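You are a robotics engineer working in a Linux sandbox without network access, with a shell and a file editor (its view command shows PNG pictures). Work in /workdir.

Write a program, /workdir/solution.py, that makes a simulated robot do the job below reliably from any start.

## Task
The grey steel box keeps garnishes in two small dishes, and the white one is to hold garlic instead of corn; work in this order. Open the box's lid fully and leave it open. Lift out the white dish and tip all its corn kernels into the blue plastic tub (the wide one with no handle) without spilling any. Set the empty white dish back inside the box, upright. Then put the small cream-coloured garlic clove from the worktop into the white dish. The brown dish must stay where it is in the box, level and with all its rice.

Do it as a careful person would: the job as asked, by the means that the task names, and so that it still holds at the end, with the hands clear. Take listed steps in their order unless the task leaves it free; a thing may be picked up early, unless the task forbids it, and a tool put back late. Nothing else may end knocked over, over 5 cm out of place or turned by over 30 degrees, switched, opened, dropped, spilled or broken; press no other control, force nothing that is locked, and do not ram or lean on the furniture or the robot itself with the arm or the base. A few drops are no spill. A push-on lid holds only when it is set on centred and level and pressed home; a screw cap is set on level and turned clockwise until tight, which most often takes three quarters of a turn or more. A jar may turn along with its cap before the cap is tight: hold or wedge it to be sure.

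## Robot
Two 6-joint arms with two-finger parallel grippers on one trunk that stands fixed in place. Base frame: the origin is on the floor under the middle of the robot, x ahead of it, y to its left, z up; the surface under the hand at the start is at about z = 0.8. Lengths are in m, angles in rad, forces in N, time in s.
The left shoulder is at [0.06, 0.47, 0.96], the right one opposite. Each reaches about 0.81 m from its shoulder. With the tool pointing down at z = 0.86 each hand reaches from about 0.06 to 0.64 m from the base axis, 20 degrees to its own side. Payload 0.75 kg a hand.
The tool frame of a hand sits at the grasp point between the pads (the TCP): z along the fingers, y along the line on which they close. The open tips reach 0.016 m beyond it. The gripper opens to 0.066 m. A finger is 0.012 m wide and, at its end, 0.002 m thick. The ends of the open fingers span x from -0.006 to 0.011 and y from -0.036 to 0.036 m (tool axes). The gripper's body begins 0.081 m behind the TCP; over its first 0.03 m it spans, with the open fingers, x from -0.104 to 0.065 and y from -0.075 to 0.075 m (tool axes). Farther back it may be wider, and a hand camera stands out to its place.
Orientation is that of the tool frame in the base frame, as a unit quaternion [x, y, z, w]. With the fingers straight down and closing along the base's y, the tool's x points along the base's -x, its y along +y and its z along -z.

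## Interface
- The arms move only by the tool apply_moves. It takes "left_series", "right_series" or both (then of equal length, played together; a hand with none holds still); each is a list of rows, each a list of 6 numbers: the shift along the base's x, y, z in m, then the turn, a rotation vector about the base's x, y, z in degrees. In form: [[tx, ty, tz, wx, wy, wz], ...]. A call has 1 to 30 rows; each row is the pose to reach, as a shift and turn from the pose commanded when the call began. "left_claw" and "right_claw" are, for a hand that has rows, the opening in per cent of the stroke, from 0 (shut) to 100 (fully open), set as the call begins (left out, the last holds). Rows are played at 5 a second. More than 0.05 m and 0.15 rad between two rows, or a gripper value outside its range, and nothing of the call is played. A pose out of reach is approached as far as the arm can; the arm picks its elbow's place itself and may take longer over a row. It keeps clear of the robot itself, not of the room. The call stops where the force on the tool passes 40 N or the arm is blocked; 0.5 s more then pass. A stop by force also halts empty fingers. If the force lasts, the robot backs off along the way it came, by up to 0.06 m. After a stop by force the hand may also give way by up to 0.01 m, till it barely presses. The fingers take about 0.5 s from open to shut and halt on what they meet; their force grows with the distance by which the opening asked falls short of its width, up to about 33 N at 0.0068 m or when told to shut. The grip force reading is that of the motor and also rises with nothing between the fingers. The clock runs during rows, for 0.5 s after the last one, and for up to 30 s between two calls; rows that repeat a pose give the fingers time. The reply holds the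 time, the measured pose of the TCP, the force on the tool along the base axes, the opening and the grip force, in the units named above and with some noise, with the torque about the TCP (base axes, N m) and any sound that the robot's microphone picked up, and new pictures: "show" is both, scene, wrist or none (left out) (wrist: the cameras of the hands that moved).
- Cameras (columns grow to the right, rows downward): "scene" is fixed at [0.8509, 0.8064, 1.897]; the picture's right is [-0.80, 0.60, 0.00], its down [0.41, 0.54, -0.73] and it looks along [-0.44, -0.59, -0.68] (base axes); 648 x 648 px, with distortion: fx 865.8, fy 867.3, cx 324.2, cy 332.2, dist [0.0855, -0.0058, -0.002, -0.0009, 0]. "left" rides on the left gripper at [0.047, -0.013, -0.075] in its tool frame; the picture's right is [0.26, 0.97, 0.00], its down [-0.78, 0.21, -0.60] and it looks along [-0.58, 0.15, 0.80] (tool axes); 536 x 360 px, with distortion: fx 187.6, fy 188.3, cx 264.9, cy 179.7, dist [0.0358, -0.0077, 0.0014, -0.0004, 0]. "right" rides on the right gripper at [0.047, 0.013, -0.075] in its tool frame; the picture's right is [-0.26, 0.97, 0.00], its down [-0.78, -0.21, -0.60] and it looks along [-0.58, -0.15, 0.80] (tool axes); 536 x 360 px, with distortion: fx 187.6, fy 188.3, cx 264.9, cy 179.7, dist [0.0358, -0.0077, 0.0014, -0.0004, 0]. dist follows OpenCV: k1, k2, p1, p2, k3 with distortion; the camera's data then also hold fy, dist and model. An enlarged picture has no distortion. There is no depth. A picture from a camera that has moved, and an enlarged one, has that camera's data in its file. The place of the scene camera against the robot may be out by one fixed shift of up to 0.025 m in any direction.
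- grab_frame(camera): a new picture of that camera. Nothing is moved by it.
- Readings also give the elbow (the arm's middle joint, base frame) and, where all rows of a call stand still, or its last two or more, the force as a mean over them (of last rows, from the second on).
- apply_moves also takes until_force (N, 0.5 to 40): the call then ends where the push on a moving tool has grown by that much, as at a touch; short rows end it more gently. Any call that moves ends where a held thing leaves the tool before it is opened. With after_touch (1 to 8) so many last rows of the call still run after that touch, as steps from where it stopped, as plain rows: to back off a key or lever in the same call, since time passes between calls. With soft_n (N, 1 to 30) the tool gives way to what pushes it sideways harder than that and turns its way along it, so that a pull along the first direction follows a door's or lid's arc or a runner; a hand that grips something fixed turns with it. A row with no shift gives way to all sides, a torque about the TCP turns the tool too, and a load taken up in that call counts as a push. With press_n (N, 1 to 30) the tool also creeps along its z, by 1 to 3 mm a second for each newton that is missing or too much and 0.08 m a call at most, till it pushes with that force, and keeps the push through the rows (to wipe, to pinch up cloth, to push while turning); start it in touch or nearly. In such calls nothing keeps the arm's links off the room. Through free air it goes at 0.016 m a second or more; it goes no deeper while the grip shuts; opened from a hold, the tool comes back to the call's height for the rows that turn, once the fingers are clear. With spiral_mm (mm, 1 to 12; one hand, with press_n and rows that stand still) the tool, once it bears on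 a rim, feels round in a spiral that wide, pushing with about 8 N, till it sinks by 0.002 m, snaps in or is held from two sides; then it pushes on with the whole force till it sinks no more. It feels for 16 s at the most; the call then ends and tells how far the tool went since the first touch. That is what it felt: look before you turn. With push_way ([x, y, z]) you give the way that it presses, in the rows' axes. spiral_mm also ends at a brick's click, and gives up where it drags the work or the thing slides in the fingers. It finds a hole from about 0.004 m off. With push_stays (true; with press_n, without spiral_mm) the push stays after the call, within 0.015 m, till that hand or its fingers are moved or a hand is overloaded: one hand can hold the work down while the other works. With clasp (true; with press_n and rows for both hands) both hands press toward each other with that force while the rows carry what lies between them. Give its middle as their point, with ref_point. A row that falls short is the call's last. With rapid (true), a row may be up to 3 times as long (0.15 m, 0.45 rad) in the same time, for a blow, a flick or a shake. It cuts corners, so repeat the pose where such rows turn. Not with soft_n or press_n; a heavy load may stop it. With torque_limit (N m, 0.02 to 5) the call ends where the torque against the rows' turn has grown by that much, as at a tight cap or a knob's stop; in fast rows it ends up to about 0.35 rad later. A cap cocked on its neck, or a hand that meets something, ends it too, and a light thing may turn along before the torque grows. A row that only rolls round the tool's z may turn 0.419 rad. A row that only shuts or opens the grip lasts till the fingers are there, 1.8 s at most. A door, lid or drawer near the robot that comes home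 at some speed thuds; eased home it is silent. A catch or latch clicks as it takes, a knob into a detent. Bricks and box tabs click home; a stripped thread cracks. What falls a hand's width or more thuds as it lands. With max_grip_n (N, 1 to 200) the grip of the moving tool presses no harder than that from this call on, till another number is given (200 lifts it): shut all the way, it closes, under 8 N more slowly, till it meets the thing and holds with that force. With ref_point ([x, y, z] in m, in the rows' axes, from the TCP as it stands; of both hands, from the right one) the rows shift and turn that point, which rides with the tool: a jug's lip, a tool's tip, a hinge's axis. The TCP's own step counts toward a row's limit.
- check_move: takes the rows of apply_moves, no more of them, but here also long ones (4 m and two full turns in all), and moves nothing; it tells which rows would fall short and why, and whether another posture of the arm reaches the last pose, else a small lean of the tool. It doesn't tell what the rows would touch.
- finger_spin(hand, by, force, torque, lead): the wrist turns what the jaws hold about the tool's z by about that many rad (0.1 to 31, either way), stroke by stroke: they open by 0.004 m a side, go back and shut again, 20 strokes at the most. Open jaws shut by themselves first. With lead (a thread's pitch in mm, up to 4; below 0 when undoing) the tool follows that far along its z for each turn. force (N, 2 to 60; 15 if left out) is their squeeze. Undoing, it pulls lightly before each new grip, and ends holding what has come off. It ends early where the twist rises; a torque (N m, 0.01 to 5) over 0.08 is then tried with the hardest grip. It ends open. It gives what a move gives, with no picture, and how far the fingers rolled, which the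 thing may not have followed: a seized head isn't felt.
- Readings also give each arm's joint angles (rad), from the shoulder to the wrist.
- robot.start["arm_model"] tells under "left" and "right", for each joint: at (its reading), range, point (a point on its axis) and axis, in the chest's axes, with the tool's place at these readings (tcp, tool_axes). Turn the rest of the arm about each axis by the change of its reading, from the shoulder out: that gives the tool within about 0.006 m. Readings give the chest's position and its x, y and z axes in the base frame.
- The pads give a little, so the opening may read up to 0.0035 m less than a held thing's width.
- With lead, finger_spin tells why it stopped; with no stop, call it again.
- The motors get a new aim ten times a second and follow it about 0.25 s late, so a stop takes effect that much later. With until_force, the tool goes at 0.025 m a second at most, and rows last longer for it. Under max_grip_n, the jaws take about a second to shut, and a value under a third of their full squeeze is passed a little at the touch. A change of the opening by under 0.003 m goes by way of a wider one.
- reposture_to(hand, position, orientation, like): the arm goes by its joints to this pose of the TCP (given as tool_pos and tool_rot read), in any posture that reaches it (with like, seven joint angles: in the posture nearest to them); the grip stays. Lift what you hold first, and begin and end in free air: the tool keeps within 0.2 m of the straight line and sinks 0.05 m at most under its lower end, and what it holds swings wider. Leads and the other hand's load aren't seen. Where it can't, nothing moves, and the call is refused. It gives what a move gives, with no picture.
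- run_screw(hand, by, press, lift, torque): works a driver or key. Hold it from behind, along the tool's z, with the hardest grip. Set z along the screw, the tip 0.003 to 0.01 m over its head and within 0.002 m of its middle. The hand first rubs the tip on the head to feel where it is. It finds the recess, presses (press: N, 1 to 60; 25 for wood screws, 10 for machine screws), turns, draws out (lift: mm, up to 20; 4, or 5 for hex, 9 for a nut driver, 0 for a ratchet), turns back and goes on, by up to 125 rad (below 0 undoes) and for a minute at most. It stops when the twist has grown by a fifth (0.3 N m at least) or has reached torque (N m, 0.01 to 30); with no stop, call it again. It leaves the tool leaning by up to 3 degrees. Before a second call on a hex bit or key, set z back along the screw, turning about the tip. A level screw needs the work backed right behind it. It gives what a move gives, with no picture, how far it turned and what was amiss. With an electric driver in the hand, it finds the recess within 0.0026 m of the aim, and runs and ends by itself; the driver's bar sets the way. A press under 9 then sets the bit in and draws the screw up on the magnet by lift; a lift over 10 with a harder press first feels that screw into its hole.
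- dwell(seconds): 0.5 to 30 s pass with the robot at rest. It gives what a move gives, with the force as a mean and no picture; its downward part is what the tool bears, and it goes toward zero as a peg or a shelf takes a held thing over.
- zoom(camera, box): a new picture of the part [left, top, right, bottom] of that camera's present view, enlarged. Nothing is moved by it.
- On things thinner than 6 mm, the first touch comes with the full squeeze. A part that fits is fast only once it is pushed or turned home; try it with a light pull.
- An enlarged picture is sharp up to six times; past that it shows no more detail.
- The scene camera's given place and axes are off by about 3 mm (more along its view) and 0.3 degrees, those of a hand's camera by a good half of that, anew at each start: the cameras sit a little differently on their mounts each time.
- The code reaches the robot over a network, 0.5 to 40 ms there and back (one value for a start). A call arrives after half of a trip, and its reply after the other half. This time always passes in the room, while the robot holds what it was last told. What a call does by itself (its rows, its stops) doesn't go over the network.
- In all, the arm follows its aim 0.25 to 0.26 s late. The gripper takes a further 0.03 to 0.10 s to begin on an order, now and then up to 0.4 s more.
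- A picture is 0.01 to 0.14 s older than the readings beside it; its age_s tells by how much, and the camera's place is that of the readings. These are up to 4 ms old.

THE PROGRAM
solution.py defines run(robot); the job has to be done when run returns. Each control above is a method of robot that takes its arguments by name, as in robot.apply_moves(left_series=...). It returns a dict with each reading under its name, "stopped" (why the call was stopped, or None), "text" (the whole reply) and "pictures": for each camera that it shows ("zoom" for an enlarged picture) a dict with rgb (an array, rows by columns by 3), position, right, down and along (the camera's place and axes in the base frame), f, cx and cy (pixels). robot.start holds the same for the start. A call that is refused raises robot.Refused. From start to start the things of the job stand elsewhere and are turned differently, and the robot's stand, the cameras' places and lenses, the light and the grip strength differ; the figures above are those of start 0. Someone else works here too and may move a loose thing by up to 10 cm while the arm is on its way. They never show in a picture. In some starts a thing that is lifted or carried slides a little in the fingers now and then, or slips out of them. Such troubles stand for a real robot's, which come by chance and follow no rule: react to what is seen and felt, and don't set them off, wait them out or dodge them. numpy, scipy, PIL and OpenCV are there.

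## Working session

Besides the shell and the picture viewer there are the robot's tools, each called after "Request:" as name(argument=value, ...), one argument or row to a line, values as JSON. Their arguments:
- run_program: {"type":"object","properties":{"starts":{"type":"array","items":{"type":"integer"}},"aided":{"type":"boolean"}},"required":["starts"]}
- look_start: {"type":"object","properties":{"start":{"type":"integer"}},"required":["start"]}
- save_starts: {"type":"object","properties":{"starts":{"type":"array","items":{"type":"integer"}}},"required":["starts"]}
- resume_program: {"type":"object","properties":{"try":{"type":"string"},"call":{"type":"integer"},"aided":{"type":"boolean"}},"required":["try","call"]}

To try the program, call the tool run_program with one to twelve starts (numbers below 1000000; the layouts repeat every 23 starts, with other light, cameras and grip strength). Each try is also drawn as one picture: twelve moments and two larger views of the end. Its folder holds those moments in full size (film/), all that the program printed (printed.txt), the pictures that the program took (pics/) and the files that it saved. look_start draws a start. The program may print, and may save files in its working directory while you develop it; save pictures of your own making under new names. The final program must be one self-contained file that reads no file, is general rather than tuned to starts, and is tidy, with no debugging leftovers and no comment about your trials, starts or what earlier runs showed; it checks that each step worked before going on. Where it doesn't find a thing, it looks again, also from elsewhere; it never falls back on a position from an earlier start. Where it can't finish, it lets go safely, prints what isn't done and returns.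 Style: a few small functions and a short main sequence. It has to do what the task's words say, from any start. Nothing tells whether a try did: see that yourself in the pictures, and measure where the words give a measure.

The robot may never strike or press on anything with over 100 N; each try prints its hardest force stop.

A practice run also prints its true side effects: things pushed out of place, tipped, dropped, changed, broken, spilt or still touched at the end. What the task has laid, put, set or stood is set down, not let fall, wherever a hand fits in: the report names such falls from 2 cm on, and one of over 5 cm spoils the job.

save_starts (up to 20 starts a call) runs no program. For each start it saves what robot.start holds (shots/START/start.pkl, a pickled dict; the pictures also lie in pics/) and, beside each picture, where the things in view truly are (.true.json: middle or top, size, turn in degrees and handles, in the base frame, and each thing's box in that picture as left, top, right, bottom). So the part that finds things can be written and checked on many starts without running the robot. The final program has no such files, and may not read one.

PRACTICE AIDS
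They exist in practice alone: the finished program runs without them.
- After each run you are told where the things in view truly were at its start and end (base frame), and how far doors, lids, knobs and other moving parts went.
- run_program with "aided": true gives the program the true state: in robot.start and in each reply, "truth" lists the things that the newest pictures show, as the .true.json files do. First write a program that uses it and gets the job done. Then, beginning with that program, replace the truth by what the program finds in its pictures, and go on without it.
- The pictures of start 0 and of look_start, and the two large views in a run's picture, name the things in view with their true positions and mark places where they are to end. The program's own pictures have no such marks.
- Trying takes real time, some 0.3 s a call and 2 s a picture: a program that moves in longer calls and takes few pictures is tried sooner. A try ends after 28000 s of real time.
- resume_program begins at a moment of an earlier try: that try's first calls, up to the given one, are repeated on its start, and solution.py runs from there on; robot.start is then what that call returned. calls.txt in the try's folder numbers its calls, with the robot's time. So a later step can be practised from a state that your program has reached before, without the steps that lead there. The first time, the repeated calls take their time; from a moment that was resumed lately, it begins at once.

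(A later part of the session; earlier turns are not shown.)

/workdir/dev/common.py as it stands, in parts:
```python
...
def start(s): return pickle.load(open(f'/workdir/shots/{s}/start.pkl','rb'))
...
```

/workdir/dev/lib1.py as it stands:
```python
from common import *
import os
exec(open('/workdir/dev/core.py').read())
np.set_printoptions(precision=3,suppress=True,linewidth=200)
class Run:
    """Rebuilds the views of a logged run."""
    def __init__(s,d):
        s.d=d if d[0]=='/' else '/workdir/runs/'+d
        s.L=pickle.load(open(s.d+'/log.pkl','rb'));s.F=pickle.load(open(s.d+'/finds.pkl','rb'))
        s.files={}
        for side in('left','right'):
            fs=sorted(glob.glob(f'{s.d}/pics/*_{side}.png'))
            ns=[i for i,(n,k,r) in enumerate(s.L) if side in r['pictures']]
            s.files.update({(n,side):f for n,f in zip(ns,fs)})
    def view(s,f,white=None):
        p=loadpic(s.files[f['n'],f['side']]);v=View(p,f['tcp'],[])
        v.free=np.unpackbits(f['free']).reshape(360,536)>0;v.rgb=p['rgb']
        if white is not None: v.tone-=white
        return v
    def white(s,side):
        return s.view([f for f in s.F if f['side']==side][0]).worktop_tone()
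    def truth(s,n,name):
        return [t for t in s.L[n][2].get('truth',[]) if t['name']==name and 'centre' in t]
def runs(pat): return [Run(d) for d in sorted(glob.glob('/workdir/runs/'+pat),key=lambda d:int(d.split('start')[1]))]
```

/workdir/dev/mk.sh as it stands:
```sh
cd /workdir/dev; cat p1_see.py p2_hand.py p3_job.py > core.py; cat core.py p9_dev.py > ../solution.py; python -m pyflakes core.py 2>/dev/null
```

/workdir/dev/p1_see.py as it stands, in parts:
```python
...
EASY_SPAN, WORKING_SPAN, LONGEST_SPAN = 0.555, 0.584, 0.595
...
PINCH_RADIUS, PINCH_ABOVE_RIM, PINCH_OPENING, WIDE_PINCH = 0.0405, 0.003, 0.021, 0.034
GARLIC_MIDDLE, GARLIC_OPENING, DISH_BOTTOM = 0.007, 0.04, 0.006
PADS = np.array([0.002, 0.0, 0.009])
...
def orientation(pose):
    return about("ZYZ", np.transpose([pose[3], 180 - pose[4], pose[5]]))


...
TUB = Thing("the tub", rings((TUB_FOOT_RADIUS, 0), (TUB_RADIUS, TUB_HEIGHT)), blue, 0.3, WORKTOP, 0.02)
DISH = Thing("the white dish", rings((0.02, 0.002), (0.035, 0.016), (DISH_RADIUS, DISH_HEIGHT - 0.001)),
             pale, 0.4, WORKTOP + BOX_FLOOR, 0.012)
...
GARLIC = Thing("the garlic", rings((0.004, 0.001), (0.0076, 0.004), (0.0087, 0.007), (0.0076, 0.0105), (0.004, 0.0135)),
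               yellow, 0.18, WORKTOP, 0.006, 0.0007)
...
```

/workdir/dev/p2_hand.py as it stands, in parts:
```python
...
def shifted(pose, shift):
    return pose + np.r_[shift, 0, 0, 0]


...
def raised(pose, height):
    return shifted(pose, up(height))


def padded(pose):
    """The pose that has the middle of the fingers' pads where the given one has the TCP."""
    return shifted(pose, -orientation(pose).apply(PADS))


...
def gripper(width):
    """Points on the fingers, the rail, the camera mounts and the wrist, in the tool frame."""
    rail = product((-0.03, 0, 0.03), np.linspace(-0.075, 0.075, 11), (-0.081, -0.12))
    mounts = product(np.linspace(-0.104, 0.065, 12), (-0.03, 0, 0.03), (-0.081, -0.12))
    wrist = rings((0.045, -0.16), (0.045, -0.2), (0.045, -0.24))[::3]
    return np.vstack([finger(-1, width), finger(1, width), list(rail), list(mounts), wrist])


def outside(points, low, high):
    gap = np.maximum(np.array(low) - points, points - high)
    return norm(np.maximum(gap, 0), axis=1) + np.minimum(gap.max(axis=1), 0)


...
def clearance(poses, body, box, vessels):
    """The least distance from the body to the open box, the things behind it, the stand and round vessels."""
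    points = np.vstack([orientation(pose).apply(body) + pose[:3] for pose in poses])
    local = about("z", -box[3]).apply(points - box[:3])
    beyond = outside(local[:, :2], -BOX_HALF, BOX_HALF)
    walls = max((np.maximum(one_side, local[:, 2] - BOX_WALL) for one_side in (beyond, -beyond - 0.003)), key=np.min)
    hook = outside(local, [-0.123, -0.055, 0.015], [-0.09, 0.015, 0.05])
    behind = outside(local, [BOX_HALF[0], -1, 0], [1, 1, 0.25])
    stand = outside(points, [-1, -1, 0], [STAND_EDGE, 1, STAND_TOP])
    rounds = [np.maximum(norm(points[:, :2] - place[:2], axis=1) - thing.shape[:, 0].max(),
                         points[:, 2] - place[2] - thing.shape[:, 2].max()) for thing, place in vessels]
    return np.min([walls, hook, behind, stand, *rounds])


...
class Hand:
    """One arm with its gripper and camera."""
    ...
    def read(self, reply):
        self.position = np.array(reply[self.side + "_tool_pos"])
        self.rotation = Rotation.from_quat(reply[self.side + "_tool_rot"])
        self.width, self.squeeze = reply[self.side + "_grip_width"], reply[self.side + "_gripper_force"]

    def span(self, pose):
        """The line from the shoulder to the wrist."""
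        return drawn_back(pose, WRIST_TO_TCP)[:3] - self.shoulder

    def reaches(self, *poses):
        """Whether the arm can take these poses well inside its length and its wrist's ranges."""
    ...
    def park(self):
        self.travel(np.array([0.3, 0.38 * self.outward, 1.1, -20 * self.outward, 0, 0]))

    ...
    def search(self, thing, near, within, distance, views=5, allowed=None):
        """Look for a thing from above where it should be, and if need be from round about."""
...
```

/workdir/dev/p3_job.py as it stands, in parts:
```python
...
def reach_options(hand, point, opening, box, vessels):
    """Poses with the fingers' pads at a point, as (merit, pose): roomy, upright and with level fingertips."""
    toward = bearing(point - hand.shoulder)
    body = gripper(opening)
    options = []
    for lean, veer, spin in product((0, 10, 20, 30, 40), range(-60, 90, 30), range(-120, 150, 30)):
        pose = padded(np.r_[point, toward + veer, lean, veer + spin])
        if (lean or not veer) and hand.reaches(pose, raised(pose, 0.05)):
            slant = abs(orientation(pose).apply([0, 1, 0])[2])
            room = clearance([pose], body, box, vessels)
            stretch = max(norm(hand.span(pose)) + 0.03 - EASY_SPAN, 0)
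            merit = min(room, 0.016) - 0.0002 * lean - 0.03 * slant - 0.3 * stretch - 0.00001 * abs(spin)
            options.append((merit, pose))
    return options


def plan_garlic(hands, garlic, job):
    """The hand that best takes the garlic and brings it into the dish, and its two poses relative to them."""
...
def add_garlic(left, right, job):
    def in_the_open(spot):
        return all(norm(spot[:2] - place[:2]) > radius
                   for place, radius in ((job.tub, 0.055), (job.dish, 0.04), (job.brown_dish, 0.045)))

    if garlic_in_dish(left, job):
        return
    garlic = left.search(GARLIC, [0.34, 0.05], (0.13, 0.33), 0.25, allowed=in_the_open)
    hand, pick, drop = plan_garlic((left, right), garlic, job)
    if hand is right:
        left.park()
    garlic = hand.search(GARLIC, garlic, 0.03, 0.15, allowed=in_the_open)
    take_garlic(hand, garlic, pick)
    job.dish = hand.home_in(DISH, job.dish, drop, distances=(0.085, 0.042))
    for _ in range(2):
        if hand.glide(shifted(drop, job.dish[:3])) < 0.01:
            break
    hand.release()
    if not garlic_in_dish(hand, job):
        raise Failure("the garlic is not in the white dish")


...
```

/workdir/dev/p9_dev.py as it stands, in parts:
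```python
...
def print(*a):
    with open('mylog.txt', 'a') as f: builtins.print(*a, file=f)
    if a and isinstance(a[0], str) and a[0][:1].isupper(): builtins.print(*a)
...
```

View /tmp/a.png

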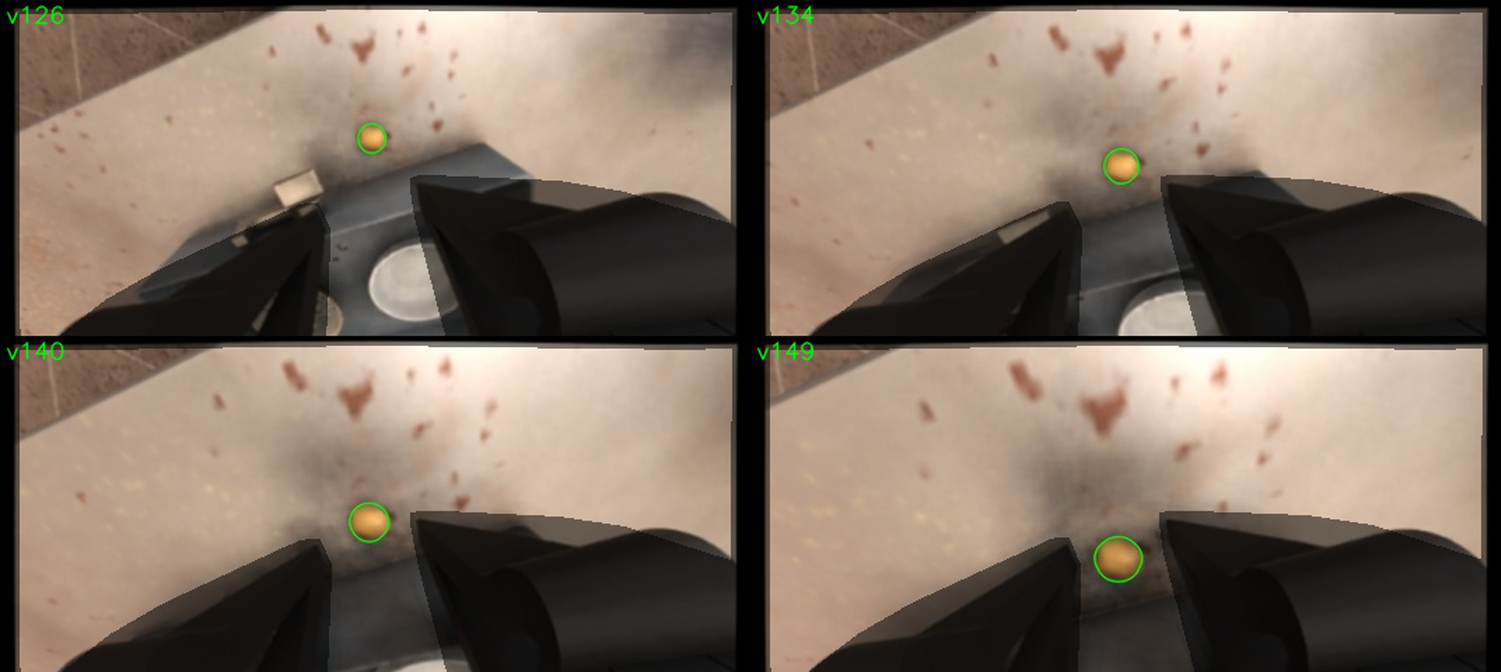

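```bash
cd /workdir/dev; python - <<'E'
import json,glob,cv2,numpy as np
f=sorted(glob.glob('/workdir/shots/19/pics/*true.json')+glob.glob('/workdir/shots/19/*true.json'));print(f)
for g in f[:3]:
    T=json.load(open(g)); T=T if isinstance(T,list) else T.get('things',T)
    for t in T:
        if 'hook' in t['name']: print(t)
ims=[]
for n in ('106_left','107_left','012_right','014_right'):
    ims.append(cv2.imread(f'/workdir/runs/036_start134/pics/{n}.png'))
cv2.imwrite('/tmp/a.png',cv2.resize(np.vstack([np.hstack(ims[:2]),np.hstack(ims[2:])]),None,fx=1.4,fy=1.4,interpolation=cv2.INTER_CUBIC))
E
ls ../runs/036_start134/pics | tail -n +41 | grep png | tr '\n' ' '; ls ../runs/036_start134/film
```

```text
['/workdir/shots/19/pics/000_left.true.json', '/workdir/shots/19/pics/000_right.true.json', '/workdir/shots/19/pics/000_scene.true.json']
{'name': 'cash box hook', 'centre': [0.331, -0.081, 0.834], 'handles': [[0.32, -0.07, 0.835]], 'moves': 'turns', 'axis': [1.0, 0.0, 0.0], 'pivot': [0.334, -0.07, 0.835], 'now': 80.0, 'shut_open': [0.0, 80.0], 'box': [131, 70, 175, 91]}
{'name': 'cash box hook', 'centre': [0.331, -0.081, 0.834], 'handles': [[0.32, -0.07, 0.835]], 'moves': 'turns', 'axis': [1.0, 0.0, 0.0], 'pivot': [0.334, -0.07, 0.835], 'now': 80.0, 'shut_open': [0.0, 80.0], 'box': [269, 92, 301, 118]}
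{'name': 'cash box hook', 'centre': [0.331, -0.081, 0.834], 'handles': [[0.32, -0.07, 0.835]], 'moves': 'turns', 'axis': [1.0, 0.0, 0.0], 'pivot': [0.334, -0.07, 0.835], 'now': 80.0, 'shut_open': [0.0, 80.0]}
113_left.png 118_right.png 121_right.png 129_right.png 137_right.png 142_left.png 143_left.png 145_left.png 150_right.png 152_right.png 161_right.png 167_right.png 177_right.png 182_right.png 191_right.png 205_right.png 206_right.png 00_0s.png
01_21s.png
02_39s.png
03_56s.png
04_73s.png
05_89s.png
06_105s.png
07_129s.png
08_159s.png
09_191s.png
10_227s.png
11_255s.png
```

View /tmp/a.png

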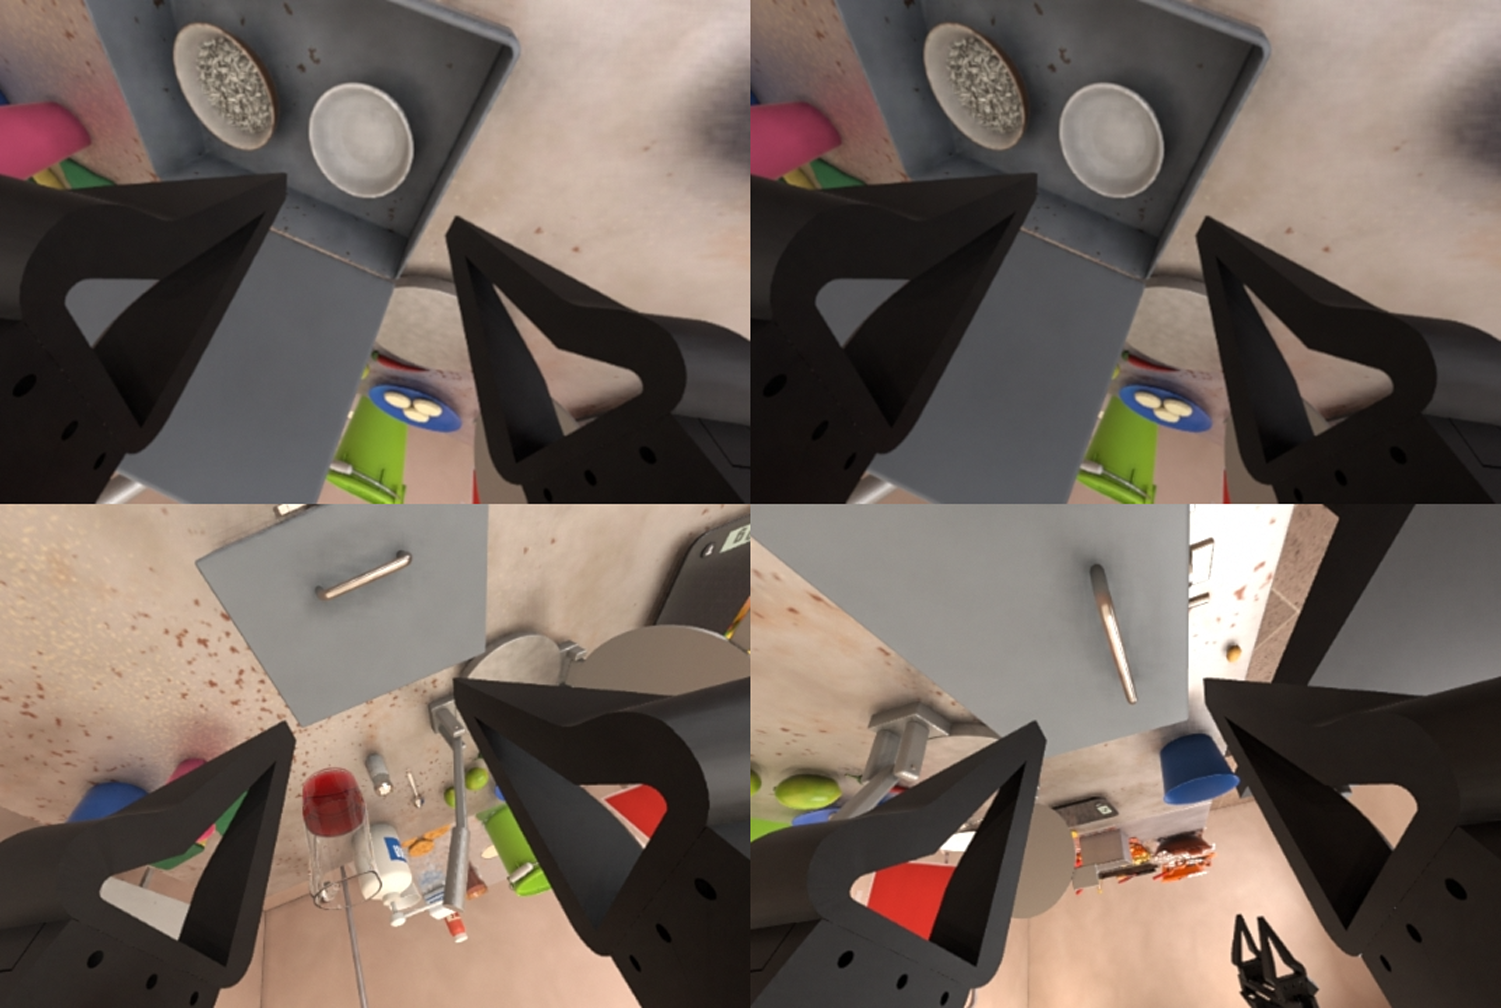

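```bash
cd /workdir/dev; python - <<'E'
import json,cv2,numpy as np,itertools
ims=[]
for n,pv in (('150_right',(.336,-.071)),('152_right',(.336,-.071)),('145_left',(.336,-.071)),('000_right',(.334,-.07))):
    f=f'/workdir/runs/036_start134/pics/{n}';im=cv2.imread(f+'.png');c=json.load(open(f+'.json'))
    K=np.array([[c['f'],0,c['cx']],[0,c['fy'],c['cy']],[0,0,1]]);im=cv2.undistort(im,K,np.array(c['dist']))
    A=np.array([c['right'],c['down'],c['along']])
    def px(P): s=(np.array(P)-c['position'])@(K@A).T;return s[:,:2]/s[:,2:]
    bx=pv[0]+.096
    P=px([[bx+x,pv[1]+y,.8+z] for x,y,z in itertools.product((-.123,-.09),(-.055,.015),(.015,.05))])
    m=P.mean(0);S=5;o=m-[70,55]
    crop=cv2.warpAffine(im,np.float32([[S,0,-S*o[0]],[0,S,-S*o[1]]]),(700,550),flags=cv2.INTER_CUBIC)
    Q=np.int32((P-o)*S)
    for i,j in itertools.combinations(range(8),2):
        if bin(i^j).count('1')==1: cv2.line(crop,tuple(map(int,Q[i])),tuple(map(int,Q[j])),(0,255,0),1)
    ims.append(crop)
cv2.imwrite('/tmp/a.png',np.vstack([np.hstack(ims[:2]),np.hstack(ims[2:])]))
E
```

```text
(no output)
```

View /tmp/a.png

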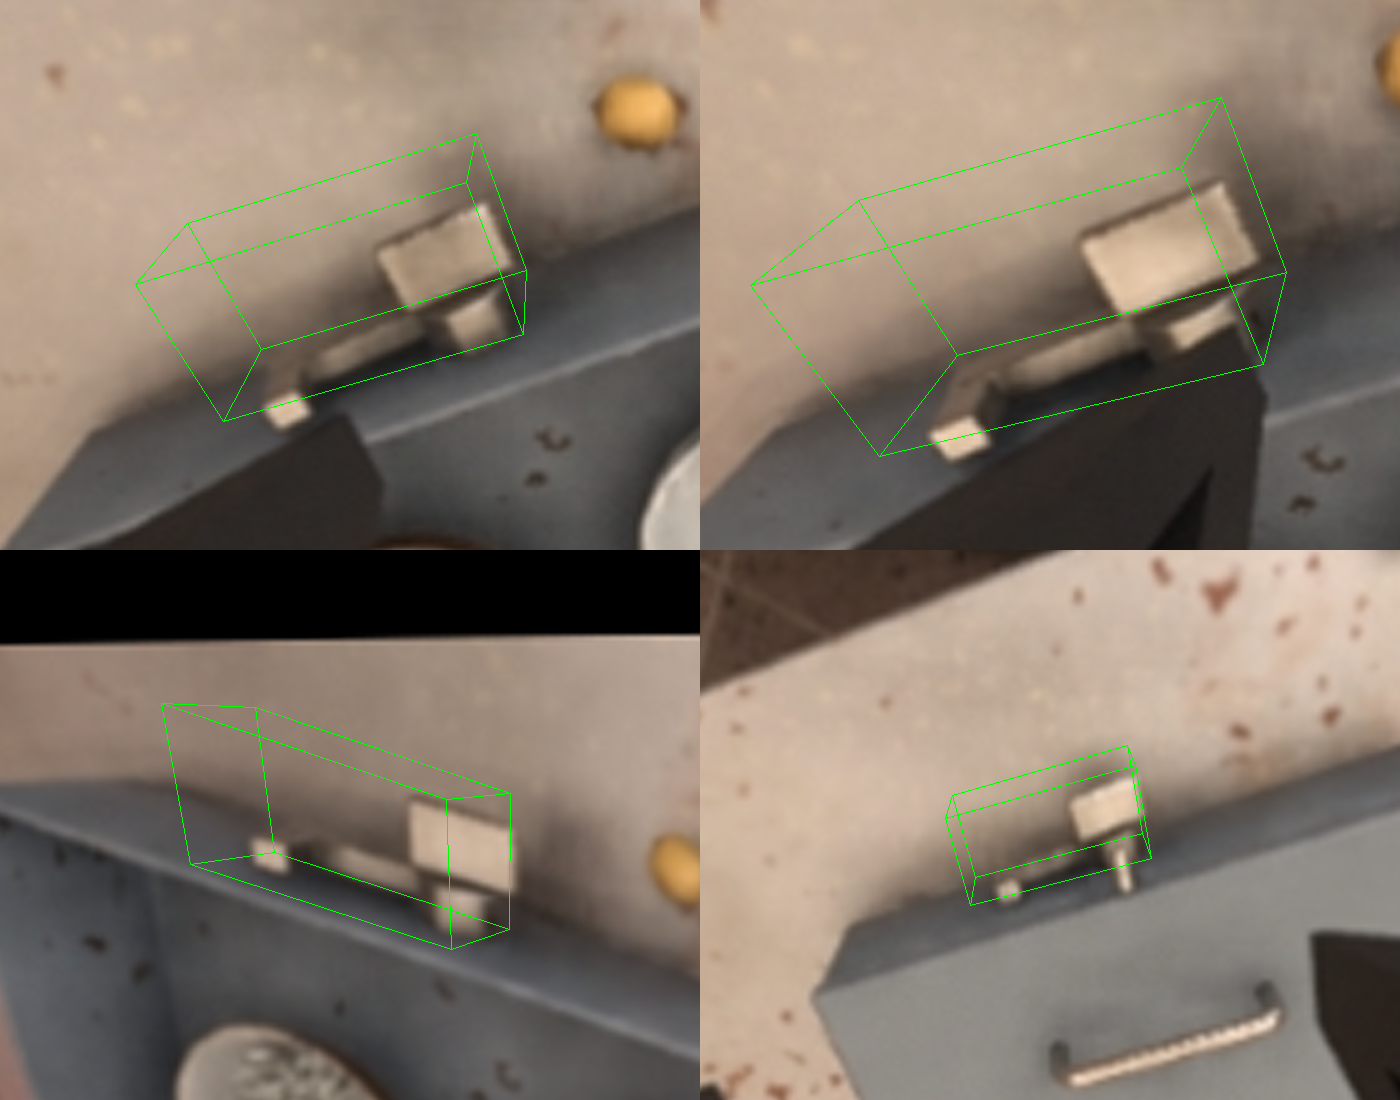

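```bash
cd /workdir/dev; python - <<'E'
import pickle,glob,numpy as np
seen=set()
for d in sorted(glob.glob('/workdir/runs/01[2-6]_start*')+glob.glob('/workdir/runs/029_start*')+glob.glob('/workdir/runs/03[56]_start*')):
    try: L=pickle.load(open(d+'/log.pkl','rb'))
    except Exception: continue
    last=None;box=tub=None;moved=[]
    for i,(n,k,r) in enumerate(L):
        for t in r.get('truth',[]) or []:
            if t['name']=='cash box' and 'centre' in t: box=np.array(t['centre'][:2])
            if t['name']=='plastic tub': tub=np.array(t['centre'][:2])
        T=[t for t in r.get('truth',[]) or [] if t['name']=='garlic clove']
        if not T: continue
        c=np.array(T[0]['centre'])
        if c[2]>.815: break
        if last is None: first=c
        last=c
    if last is not None and np.linalg.norm(last-first)>.025:
        rel=last[:2]-box
        print(d[14:],(first[:2]*1e3).round(),'->',(last[:2]*1e3).round(),'d %.0f'%(np.linalg.norm(last-first)*1e3),'box rel',(rel*1e3).round(),'gap %.0f'%(np.linalg.norm(np.maximum(np.abs(rel)-[.09,.125],0))*1e3),'tub %.0f'%(np.linalg.norm(last[:2]-tub)*1e3))
E
echo; python - <<'E'
import pickle,glob,numpy as np,re
# error of each garlic look against the error of the left hand's last dish look
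for d in sorted(glob.glob('/workdir/runs/029_start*')+glob.glob('/workdir/runs/03[56]_start*')):
    t=open(d+'/mylog.txt').read().split('\n');E=lambda l:np.array(re.search(r'vs truth \[([^]]*)\]',l).group(1).split(),float)[:2]
    idx=[i for i,l in enumerate(t) if l.startswith('best the garlic')]
    if not idx: continue
    i=idx[0]
    try:
        far=E(t[i-1]);dish=E([l for l in t[:i] if 'l the white dish [' in l][-1]);home=E([l for l in t[:i] if 'l the white dish [' in l][0]);tub=E([l for l in t[:i] if 'l the tub [' in l][-1])
        nl=[l for l in t[i:] if 'the garlic [' in l][0];near=E(nl)
    except Exception as e: continue
    print(d[-3:],'far-home',(far-home).round(),'far-tub',(far-tub).round(),nl.split()[2],'near-home',(near-home).round(),'near-tub',(near-tub).round(), 'dish-home',(dish-home).round())
E
```

```text
013_start15 [325.  -6.] -> [301. -95.] d 92 box rel [-130.   73.] gap 40 tub 284
013_start2 [302.  97.] -> [371.  32.] d 95 box rel [-112.  151.] gap 34 tub 141
014_start8 [252.  89.] -> [190. 249.] d 818 box rel [-242.  372.] gap 290 tub 194
014_start9 [283.  78.] -> [344. 123.] d 76 box rel [-84. 197.] gap 72 tub 106
015_start16 [303. -99.] -> [275. -24.] d 80 box rel [-152.   99.] gap 62 tub 252
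015_start8 [252.  89.] -> [277.  25.] d 69 box rel [-157.  150.] gap 72 tub 151
016_start105 [262.   3.] -> [292. -70.] d 79 box rel [-138.    0.] gap 48 tub 273
016_start108 [303. -99.] -> [291. -42.] d 58 box rel [-138.   80.] gap 48 tub 257
029_start112 [271.  45.] -> [275.  99.] d 54 box rel [-169.  122.] gap 79 tub 274
029_start117 [302.  97.] -> [350.  45.] d 71 box rel [-131.  168.] gap 59 tub 149
029_start123 [252.  89.] -> [268.  24.] d 67 box rel [-161.  146.] gap 74 tub 156
035_start127 [320.   0.] -> [337. 127.] d 128 box rel [-98. 297.] gap 172 tub 61
035_start128 [262.   3.] -> [273.  78.] d 76 box rel [-158.  148.] gap 72 tub 184
035_start130 [325.  -6.] -> [288. -83.] d 85 box rel [-144.   89.] gap 54 tub 273
036_start124 [283.  78.] -> [292.   2.] d 77 box rel [-136.   78.] gap 46 tub 238
036_start134 [267.  57.] -> [315. -24.] d 94 box rel [-118.   48.] gap 28 tub 302
036_start138 [ 289. -100.] -> [ 267. -191.] d 94 box rel [-166.  -71.] gap 76 tub 389
036_start142 [266.  31.] -> [293.  92.] d 67 box rel [-138.  162.] gap 61 tub 113
036_start145 [278. 128.] -> [373. 103.] d 98 box rel [-64. 173.] gap 48 tub 160

112 far-home [ 5. -1.] far-tub [ 2. -6.] l near-home [8. 6.] near-tub [4. 1.] dish-home [2. 5.]
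114 far-home [-2. 12.] far-tub [-3. 11.] l near-home [6. 2.] near-tub [5. 2.] dish-home [-0.  1.]
115 far-home [ 9. -3.] far-tub [ 1. -5.] r near-home [ 2. 15.] near-tub [-5. 13.] dish-home [ 1. -1.]
116 far-home [-3. 10.] far-tub [-6. 12.] r near-home [-1. -9.] near-tub [-4. -8.] dish-home [ 2. -0.]
117 far-home [19.  0.] far-tub [11. -4.] r near-home [10. -8.] near-tub [  2. -12.] dish-home [1. 1.]
118 far-home [-1. 13.] far-tub [ 0. 12.] r near-home [ -8. -17.] near-tub [ -8. -18.] dish-home [1. 1.]
119 far-home [ 3. -0.] far-tub [-3. -5.] r near-home [  7. -14.] near-tub [  0. -19.] dish-home [1. 0.]
120 far-home [15. 20.] far-tub [11. 11.] l near-home [13. 13.] near-tub [9. 4.] dish-home [0. 0.]
121 far-home [-11.  -9.] far-tub [-12.  -6.] r near-home [  9. -17.] near-tub [  8. -13.] dish-home [ 2. -1.]
122 far-home [-4.  3.] far-tub [-5.  3.] r near-home [8. 6.] near-tub [7. 6.] dish-home [3. 1.]
123 far-home [ -2. -10.] far-tub [-8. -8.] r near-home [14. 15.] near-tub [ 8. 18.] dish-home [2. 1.]
124 far-home [ -8. -18.] far-tub [-17. -24.] r near-home [-1. -7.] near-tub [-10. -13.] dish-home [-0.  1.]
125 far-home [-15. -16.] far-tub [-21. -15.] r near-home [-1. 10.] near-tub [-7. 12.] dish-home [-1. -1.]
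126 far-home [1. 5.] far-tub [-2.  5.] l near-home [6. 0.] near-tub [2. 0.] dish-home [1. 1.]
127 far-home [19.  0.] far-tub [ 4. -0.] r near-home [-8. -5.] near-tub [-23.  -5.] dish-home [ 0. -1.]
128 far-home [5. 3.] far-tub [ 1. -1.] r near-home [-4. 12.] near-tub [-8.  7.] dish-home [-0.  1.]
129 far-home [15.  8.] far-tub [3. 4.] r near-home [11. -1.] near-tub [-1. -5.] dish-home [-0. -1.]
130 far-home [10.  2.] far-tub [6. 2.] r near-home [-12.  10.] near-tub [-16.  10.] dish-home [ 1. -0.]
131 far-home [-2. -5.] far-tub [ 1. -0.] r near-home [  1. -21.] near-tub [  5. -16.] dish-home [-1.  0.]
132 far-home [-2. 19.] far-tub [ 0. 19.] l near-home [-1. 10.] near-tub [ 1. 10.] dish-home [0. 5.]
136 far-home [10.  5.] far-tub [ 4. -1.] r near-home [6. 4.] near-tub [ 0. -3.] dish-home [1. 1.]
137 far-home [-12.   5.] far-tub [-12.   1.] l near-home [4. 2.] near-tub [ 3. -2.] dish-home [ 1. -2.]
145 far-home [-7.  3.] far-tub [-5.  4.] r near-home [6. 7.] near-tub [8. 9.] dish-home [0. 1.]
124 far-home [ -9. -21.] far-tub [-9.  0.] r near-home [ -2. -10.] near-tub [-1. 12.] dish-home [4. 0.]
125 far-home [-14. -21.] far-tub [-18. -16.] r near-home [0. 9.] near-tub [-3. 14.] dish-home [-0. -2.]
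127 far-home [24. -2.] far-tub [15. -8.] r near-home [-7. -7.] near-tub [-17. -13.] dish-home [ 2. -2.]
133 far-home [ -7. -12.] far-tub [-9. -8.] r near-home [5. 0.] near-tub [3. 5.] dish-home [2. 1.]
134 far-home [3. 8.] far-tub [2. 3.] r near-home [ 4. -4.] near-tub [ 3. -9.] dish-home [-0. -1.]
135 far-home [ 5. -0.] far-tub [ 4. -8.] l near-home [5. 6.] near-tub [ 4. -2.] dish-home [0. 1.]
138 far-home [6. 1.] far-tub [ 2. -4.] r near-home [-2. 13.] near-tub [-7.  9.] dish-home [-0. -1.]
139 far-home [-5. 12.] far-tub [-7. 11.] r near-home [ 1. -4.] near-tub [-1. -5.] dish-home [1. 0.]
140 far-home [19.  0.] far-tub [ 3. -6.] r near-home [18. -6.] near-tub [  2. -12.] dish-home [-0. -1.]
141 far-home [-0. 15.] far-tub [-0. 10.] r near-home [ -8. -20.] near-tub [ -8. -24.] dish-home [-0. -1.]
142 far-home [-2.  0.] far-tub [ 2. -1.] r near-home [  1. -17.] near-tub [  5. -19.] dish-home [-0.  4.]
145 far-home [-7.  0.] far-tub [-4.  3.] r near-home [4. 6.] near-tub [7. 9.] dish-home [1. 2.]
```

```bash
cd /workdir/dev; cat > ed.py <<'E'
def sub(f,a,b):
    s=open(f).read(); assert s.count(a)==1,(f,a,s.count(a)); open(f,'w').write(s.replace(a,b))
E
python - <<'E'
from ed import sub
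sub('p1_see.py','DISH_BOTTOM = 0.007, 0.04, 0.006','DISH_BOTTOM = 0.007, 0.036, 0.006')
sub('p2_hand.py','''    hook = outside(local, [-0.123, -0.055, 0.015], [-0.09, 0.015, 0.05])
''','''    hook = outside(local, [-0.104, -0.055, -1], [-0.09, 0, 0.05])
    hook_grip = outside(local, [-0.122, -0.017, -1], [-0.09, 0.017, 0.043])
''')
sub('p2_hand.py','[walls, hook, behind,','[walls, hook, hook_grip, behind,')
sub('p3_job.py','''    for lean, veer, spin in product((0, 10, 20, 30, 40), range(-60, 90, 30), range(-120, 150, 30)):
        pose = padded(np.r_[point, toward + veer, lean, veer + spin])
        if (lean or not veer) and hand.reaches(pose, raised(pose, 0.05)):
            slant = abs(orientation(pose).apply([0, 1, 0])[2])
            room = clearance([pose], body, box, vessels)
            stretch = max(norm(hand.span(pose)) + 0.03 - EASY_SPAN, 0)
            merit = min(room, 0.016) - 0.0002 * lean - 0.03 * slant - 0.3 * stretch - 0.00001 * abs(spin)
            options.append((merit, pose))
''','''    for lean, veer, spin in product((0, 10, 20, 30, 40), range(-90, 91, 15), range(-120, 121, 15)):
        pose = padded(np.r_[point, toward + veer, lean, veer + spin])
        slant = abs(orientation(pose).apply([0, 1, 0])[2])
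        if (lean or not veer) and slant < 0.26 and hand.reaches(pose, raised(pose, 0.05)):
            room = clearance([pose], body, box, vessels)
            stretch = max(norm(hand.span(pose)) + 0.03 - EASY_SPAN, 0)
            strain = 0.0002 * lean + 0.03 * slant + 0.3 * stretch + 0.00001 * abs(spin)
            options.append((min(2 * room, 0.018 + 0.5 * room, 0.03) - strain, pose))
''')
sub('p3_job.py','''    hand, pick, drop = plan_garlic((left, right), garlic, job)
    if hand is right:
        left.park()
    garlic = hand.search(GARLIC, garlic, 0.03, 0.15, allowed=in_the_open)
''','''    garlic = left.search(GARLIC, garlic, 0.03, 0.15, views=1, allowed=in_the_open)
    hand, pick, drop = plan_garlic((left, right), garlic, job)
    if hand is right:
        left.park()
        garlic = right.search(GARLIC, garlic, 0.03, 0.15, allowed=in_the_open)
''')
E
sh mk.sh; cat > t12.py <<'E'
from lib1 import *
import sys,builtins,time
class Fake:
    def __init__(s,st): s.start=st
L=Hand(Fake(start(19)),'left');R=Hand(Fake(start(19)),'right')
by=float(sys.argv[1]);tub=[float(x) for x in sys.argv[2:4]]
job=SimpleNamespace(box=np.array([.43,by,.8,0]),tub=np.array([*tub,.8,0]));job.home=job.dish=job.box+[0,.057,.005,0];job.brown_dish=job.box+[0,-.057,.004,0]
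vessels = [(TUB, job.tub), (DISH, job.brown_dish), (DISH, job.dish)]
pts=[(-.115,y) for y in (-.07,-.04,.03,.05,.08,.12)]+[(-.13,y) for y in (-.04,-.02,0,.03)]+[(-.145,0),(-.16,0),(-.09,.15),(-.05,.15),(0,.15),(-.05,.17),(.03,.17)]
for x,y in pts:
    G=job.box+[x,y,0,0];t=time.time()
    hand,pick,drop=plan_garlic((L,R),G,job);p=shifted(pick,G[:3]);d=shifted(drop,job.dish[:3])
    builtins.print(x,y,hand.side[0],pick[3:].round(),'room %.0f span %.2f'%(clearance([p],gripper(GARLIC_OPENING),job.box,vessels)*1e3,norm(hand.span(p))),drop[3:].round(),'room %.0f'%(clearance([d],gripper(.026),job.box,vessels[:2])*1e3),'%.1fs'%(time.time()-t))
E
python t12.py -.07 .32 .278 & python t12.py -.12 .40 .14 > /tmp/o2; wait; echo; cat /tmp/o2
```

```text
-0.115 -0.07 r [22. 30.  0.] room 9 span 0.33 [66. 20.  0.] room 22 1.5s
-0.115 -0.04 r [25. 20.  0.] room -2 span 0.39 [66. 20.  0.] room 22 1.9s
-0.115 0.03 r [ -31.   30. -150.] room 2 span 0.51 [66. 20.  0.] room 22 2.7s
-0.115 0.05 r [-30.  30.   0.] room 7 span 0.53 [66. 20.  0.] room 22 2.3s
-0.115 0.08 r [ 2. 20.  0.] room 16 span 0.51 [66. 20.  0.] room 22 3.1s
-0.115 0.12 r [ 4. 40.  0.] room 15 span 0.53 [66. 20.  0.] room 22 3.2s
-0.13 -0.04 r [26. 20.  0.] room 9 span 0.38 [66. 20.  0.] room 22 2.1s
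-0.13 -0.02 r [28. 30.  0.] room 9 span 0.37 [66. 20.  0.] room 22 2.7s
-0.13 0 r [59.  0. 60.] room 1 span 0.47 [66. 20.  0.] room 22 3.0s
-0.13 0.03 r [ -29.   20. -165.] room 13 span 0.50 [66. 20.  0.] room 22 3.3s
-0.145 0 r [ 1. 20.  0.] room 15 span 0.43 [66. 20.  0.] room 22 3.2s
-0.16 0 r [ 2. 10.  0.] room 25 span 0.44 [66. 20.  0.] room 22 2.6s
-0.09 0.15 l [-84.  20.   0.] room 19 span 0.42 [-83.  20.   0.] room 16 2.2s
-0.05 0.15 l [-96.  20.   0.] room 15 span 0.46 [-83.  20.   0.] room 16 2.0s
0 0.15 l [-91.  20.   0.] room 13 span 0.49 [-83.  20.   0.] room 16 2.0s
-0.05 0.17 l [-79.  10.   0.] room 25 span 0.46 [-83.  20.   0.] room 16 2.1s
0.03 0.17 l [-43.  30.  15.] room 17 span 0.44 [-83.  20.   0.] room 16 2.2s

-0.115 -0.07 r [18. 20.  0.] room 9 span 0.32 [ 33.  10. -30.] room 23 2.7s
-0.115 -0.04 r [21. 30.  0.] room -2 span 0.32 [ 33.  10. -30.] room 23 2.7s
-0.115 0.03 r [ -34.   30. -150.] room 2 span 0.47 [ 33.  10. -30.] room 23 2.7s
-0.115 0.05 r [-33.  30.   0.] room 6 span 0.49 [ 33.  10. -30.] room 23 2.3s
-0.115 0.08 r [-1. 20.  0.] room 17 span 0.47 [ 33.  10. -30.] room 23 3.0s
-0.115 0.12 r [-13.  20.   0.] room 17 span 0.52 [ 33.  10. -30.] room 23 2.5s
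-0.13 -0.04 r [22. 20.  0.] room 8 span 0.34 [ 33.  10. -30.] room 23 2.9s
-0.13 -0.02 r [24. 20.  0.] room 6 span 0.35 [ 33.  10. -30.] room 23 2.7s
-0.13 0 r [56.  0. 60.] room -0 span 0.43 [ 33.  10. -30.] room 23 2.9s
-0.13 0.03 r [ -32.   20. -180.] room 11 span 0.46 [ 33.  10. -30.] room 23 3.1s
-0.145 0 r [-3. 20.  0.] room 14 span 0.39 [ 33.  10. -30.] room 23 3.0s
-0.16 0 r [-1. 10.  0.] room 26 span 0.40 [ 33.  10. -30.] room 23 3.0s
-0.09 0.15 r [16. 10. 75.] room 12 span 0.55 [ 33.  10. -30.] room 23 3.5s
-0.05 0.15 l [-9. 10. 75.] room 2 span 0.52 [-55.  30.   0.] room -1 3.3s
0 0.15 l [-5. 10. 90.] room 0 span 0.55 [-55.  30.   0.] room -1 2.4s
-0.05 0.17 r [ 43.  20. -45.] room 6 span 0.55 [ 33.  10. -30.] room 23 1.9s
0.03 0.17 l [ 14.  10. 105.] room -1 span 0.57 [-55.  30.   0.] room -1 1.6s
```

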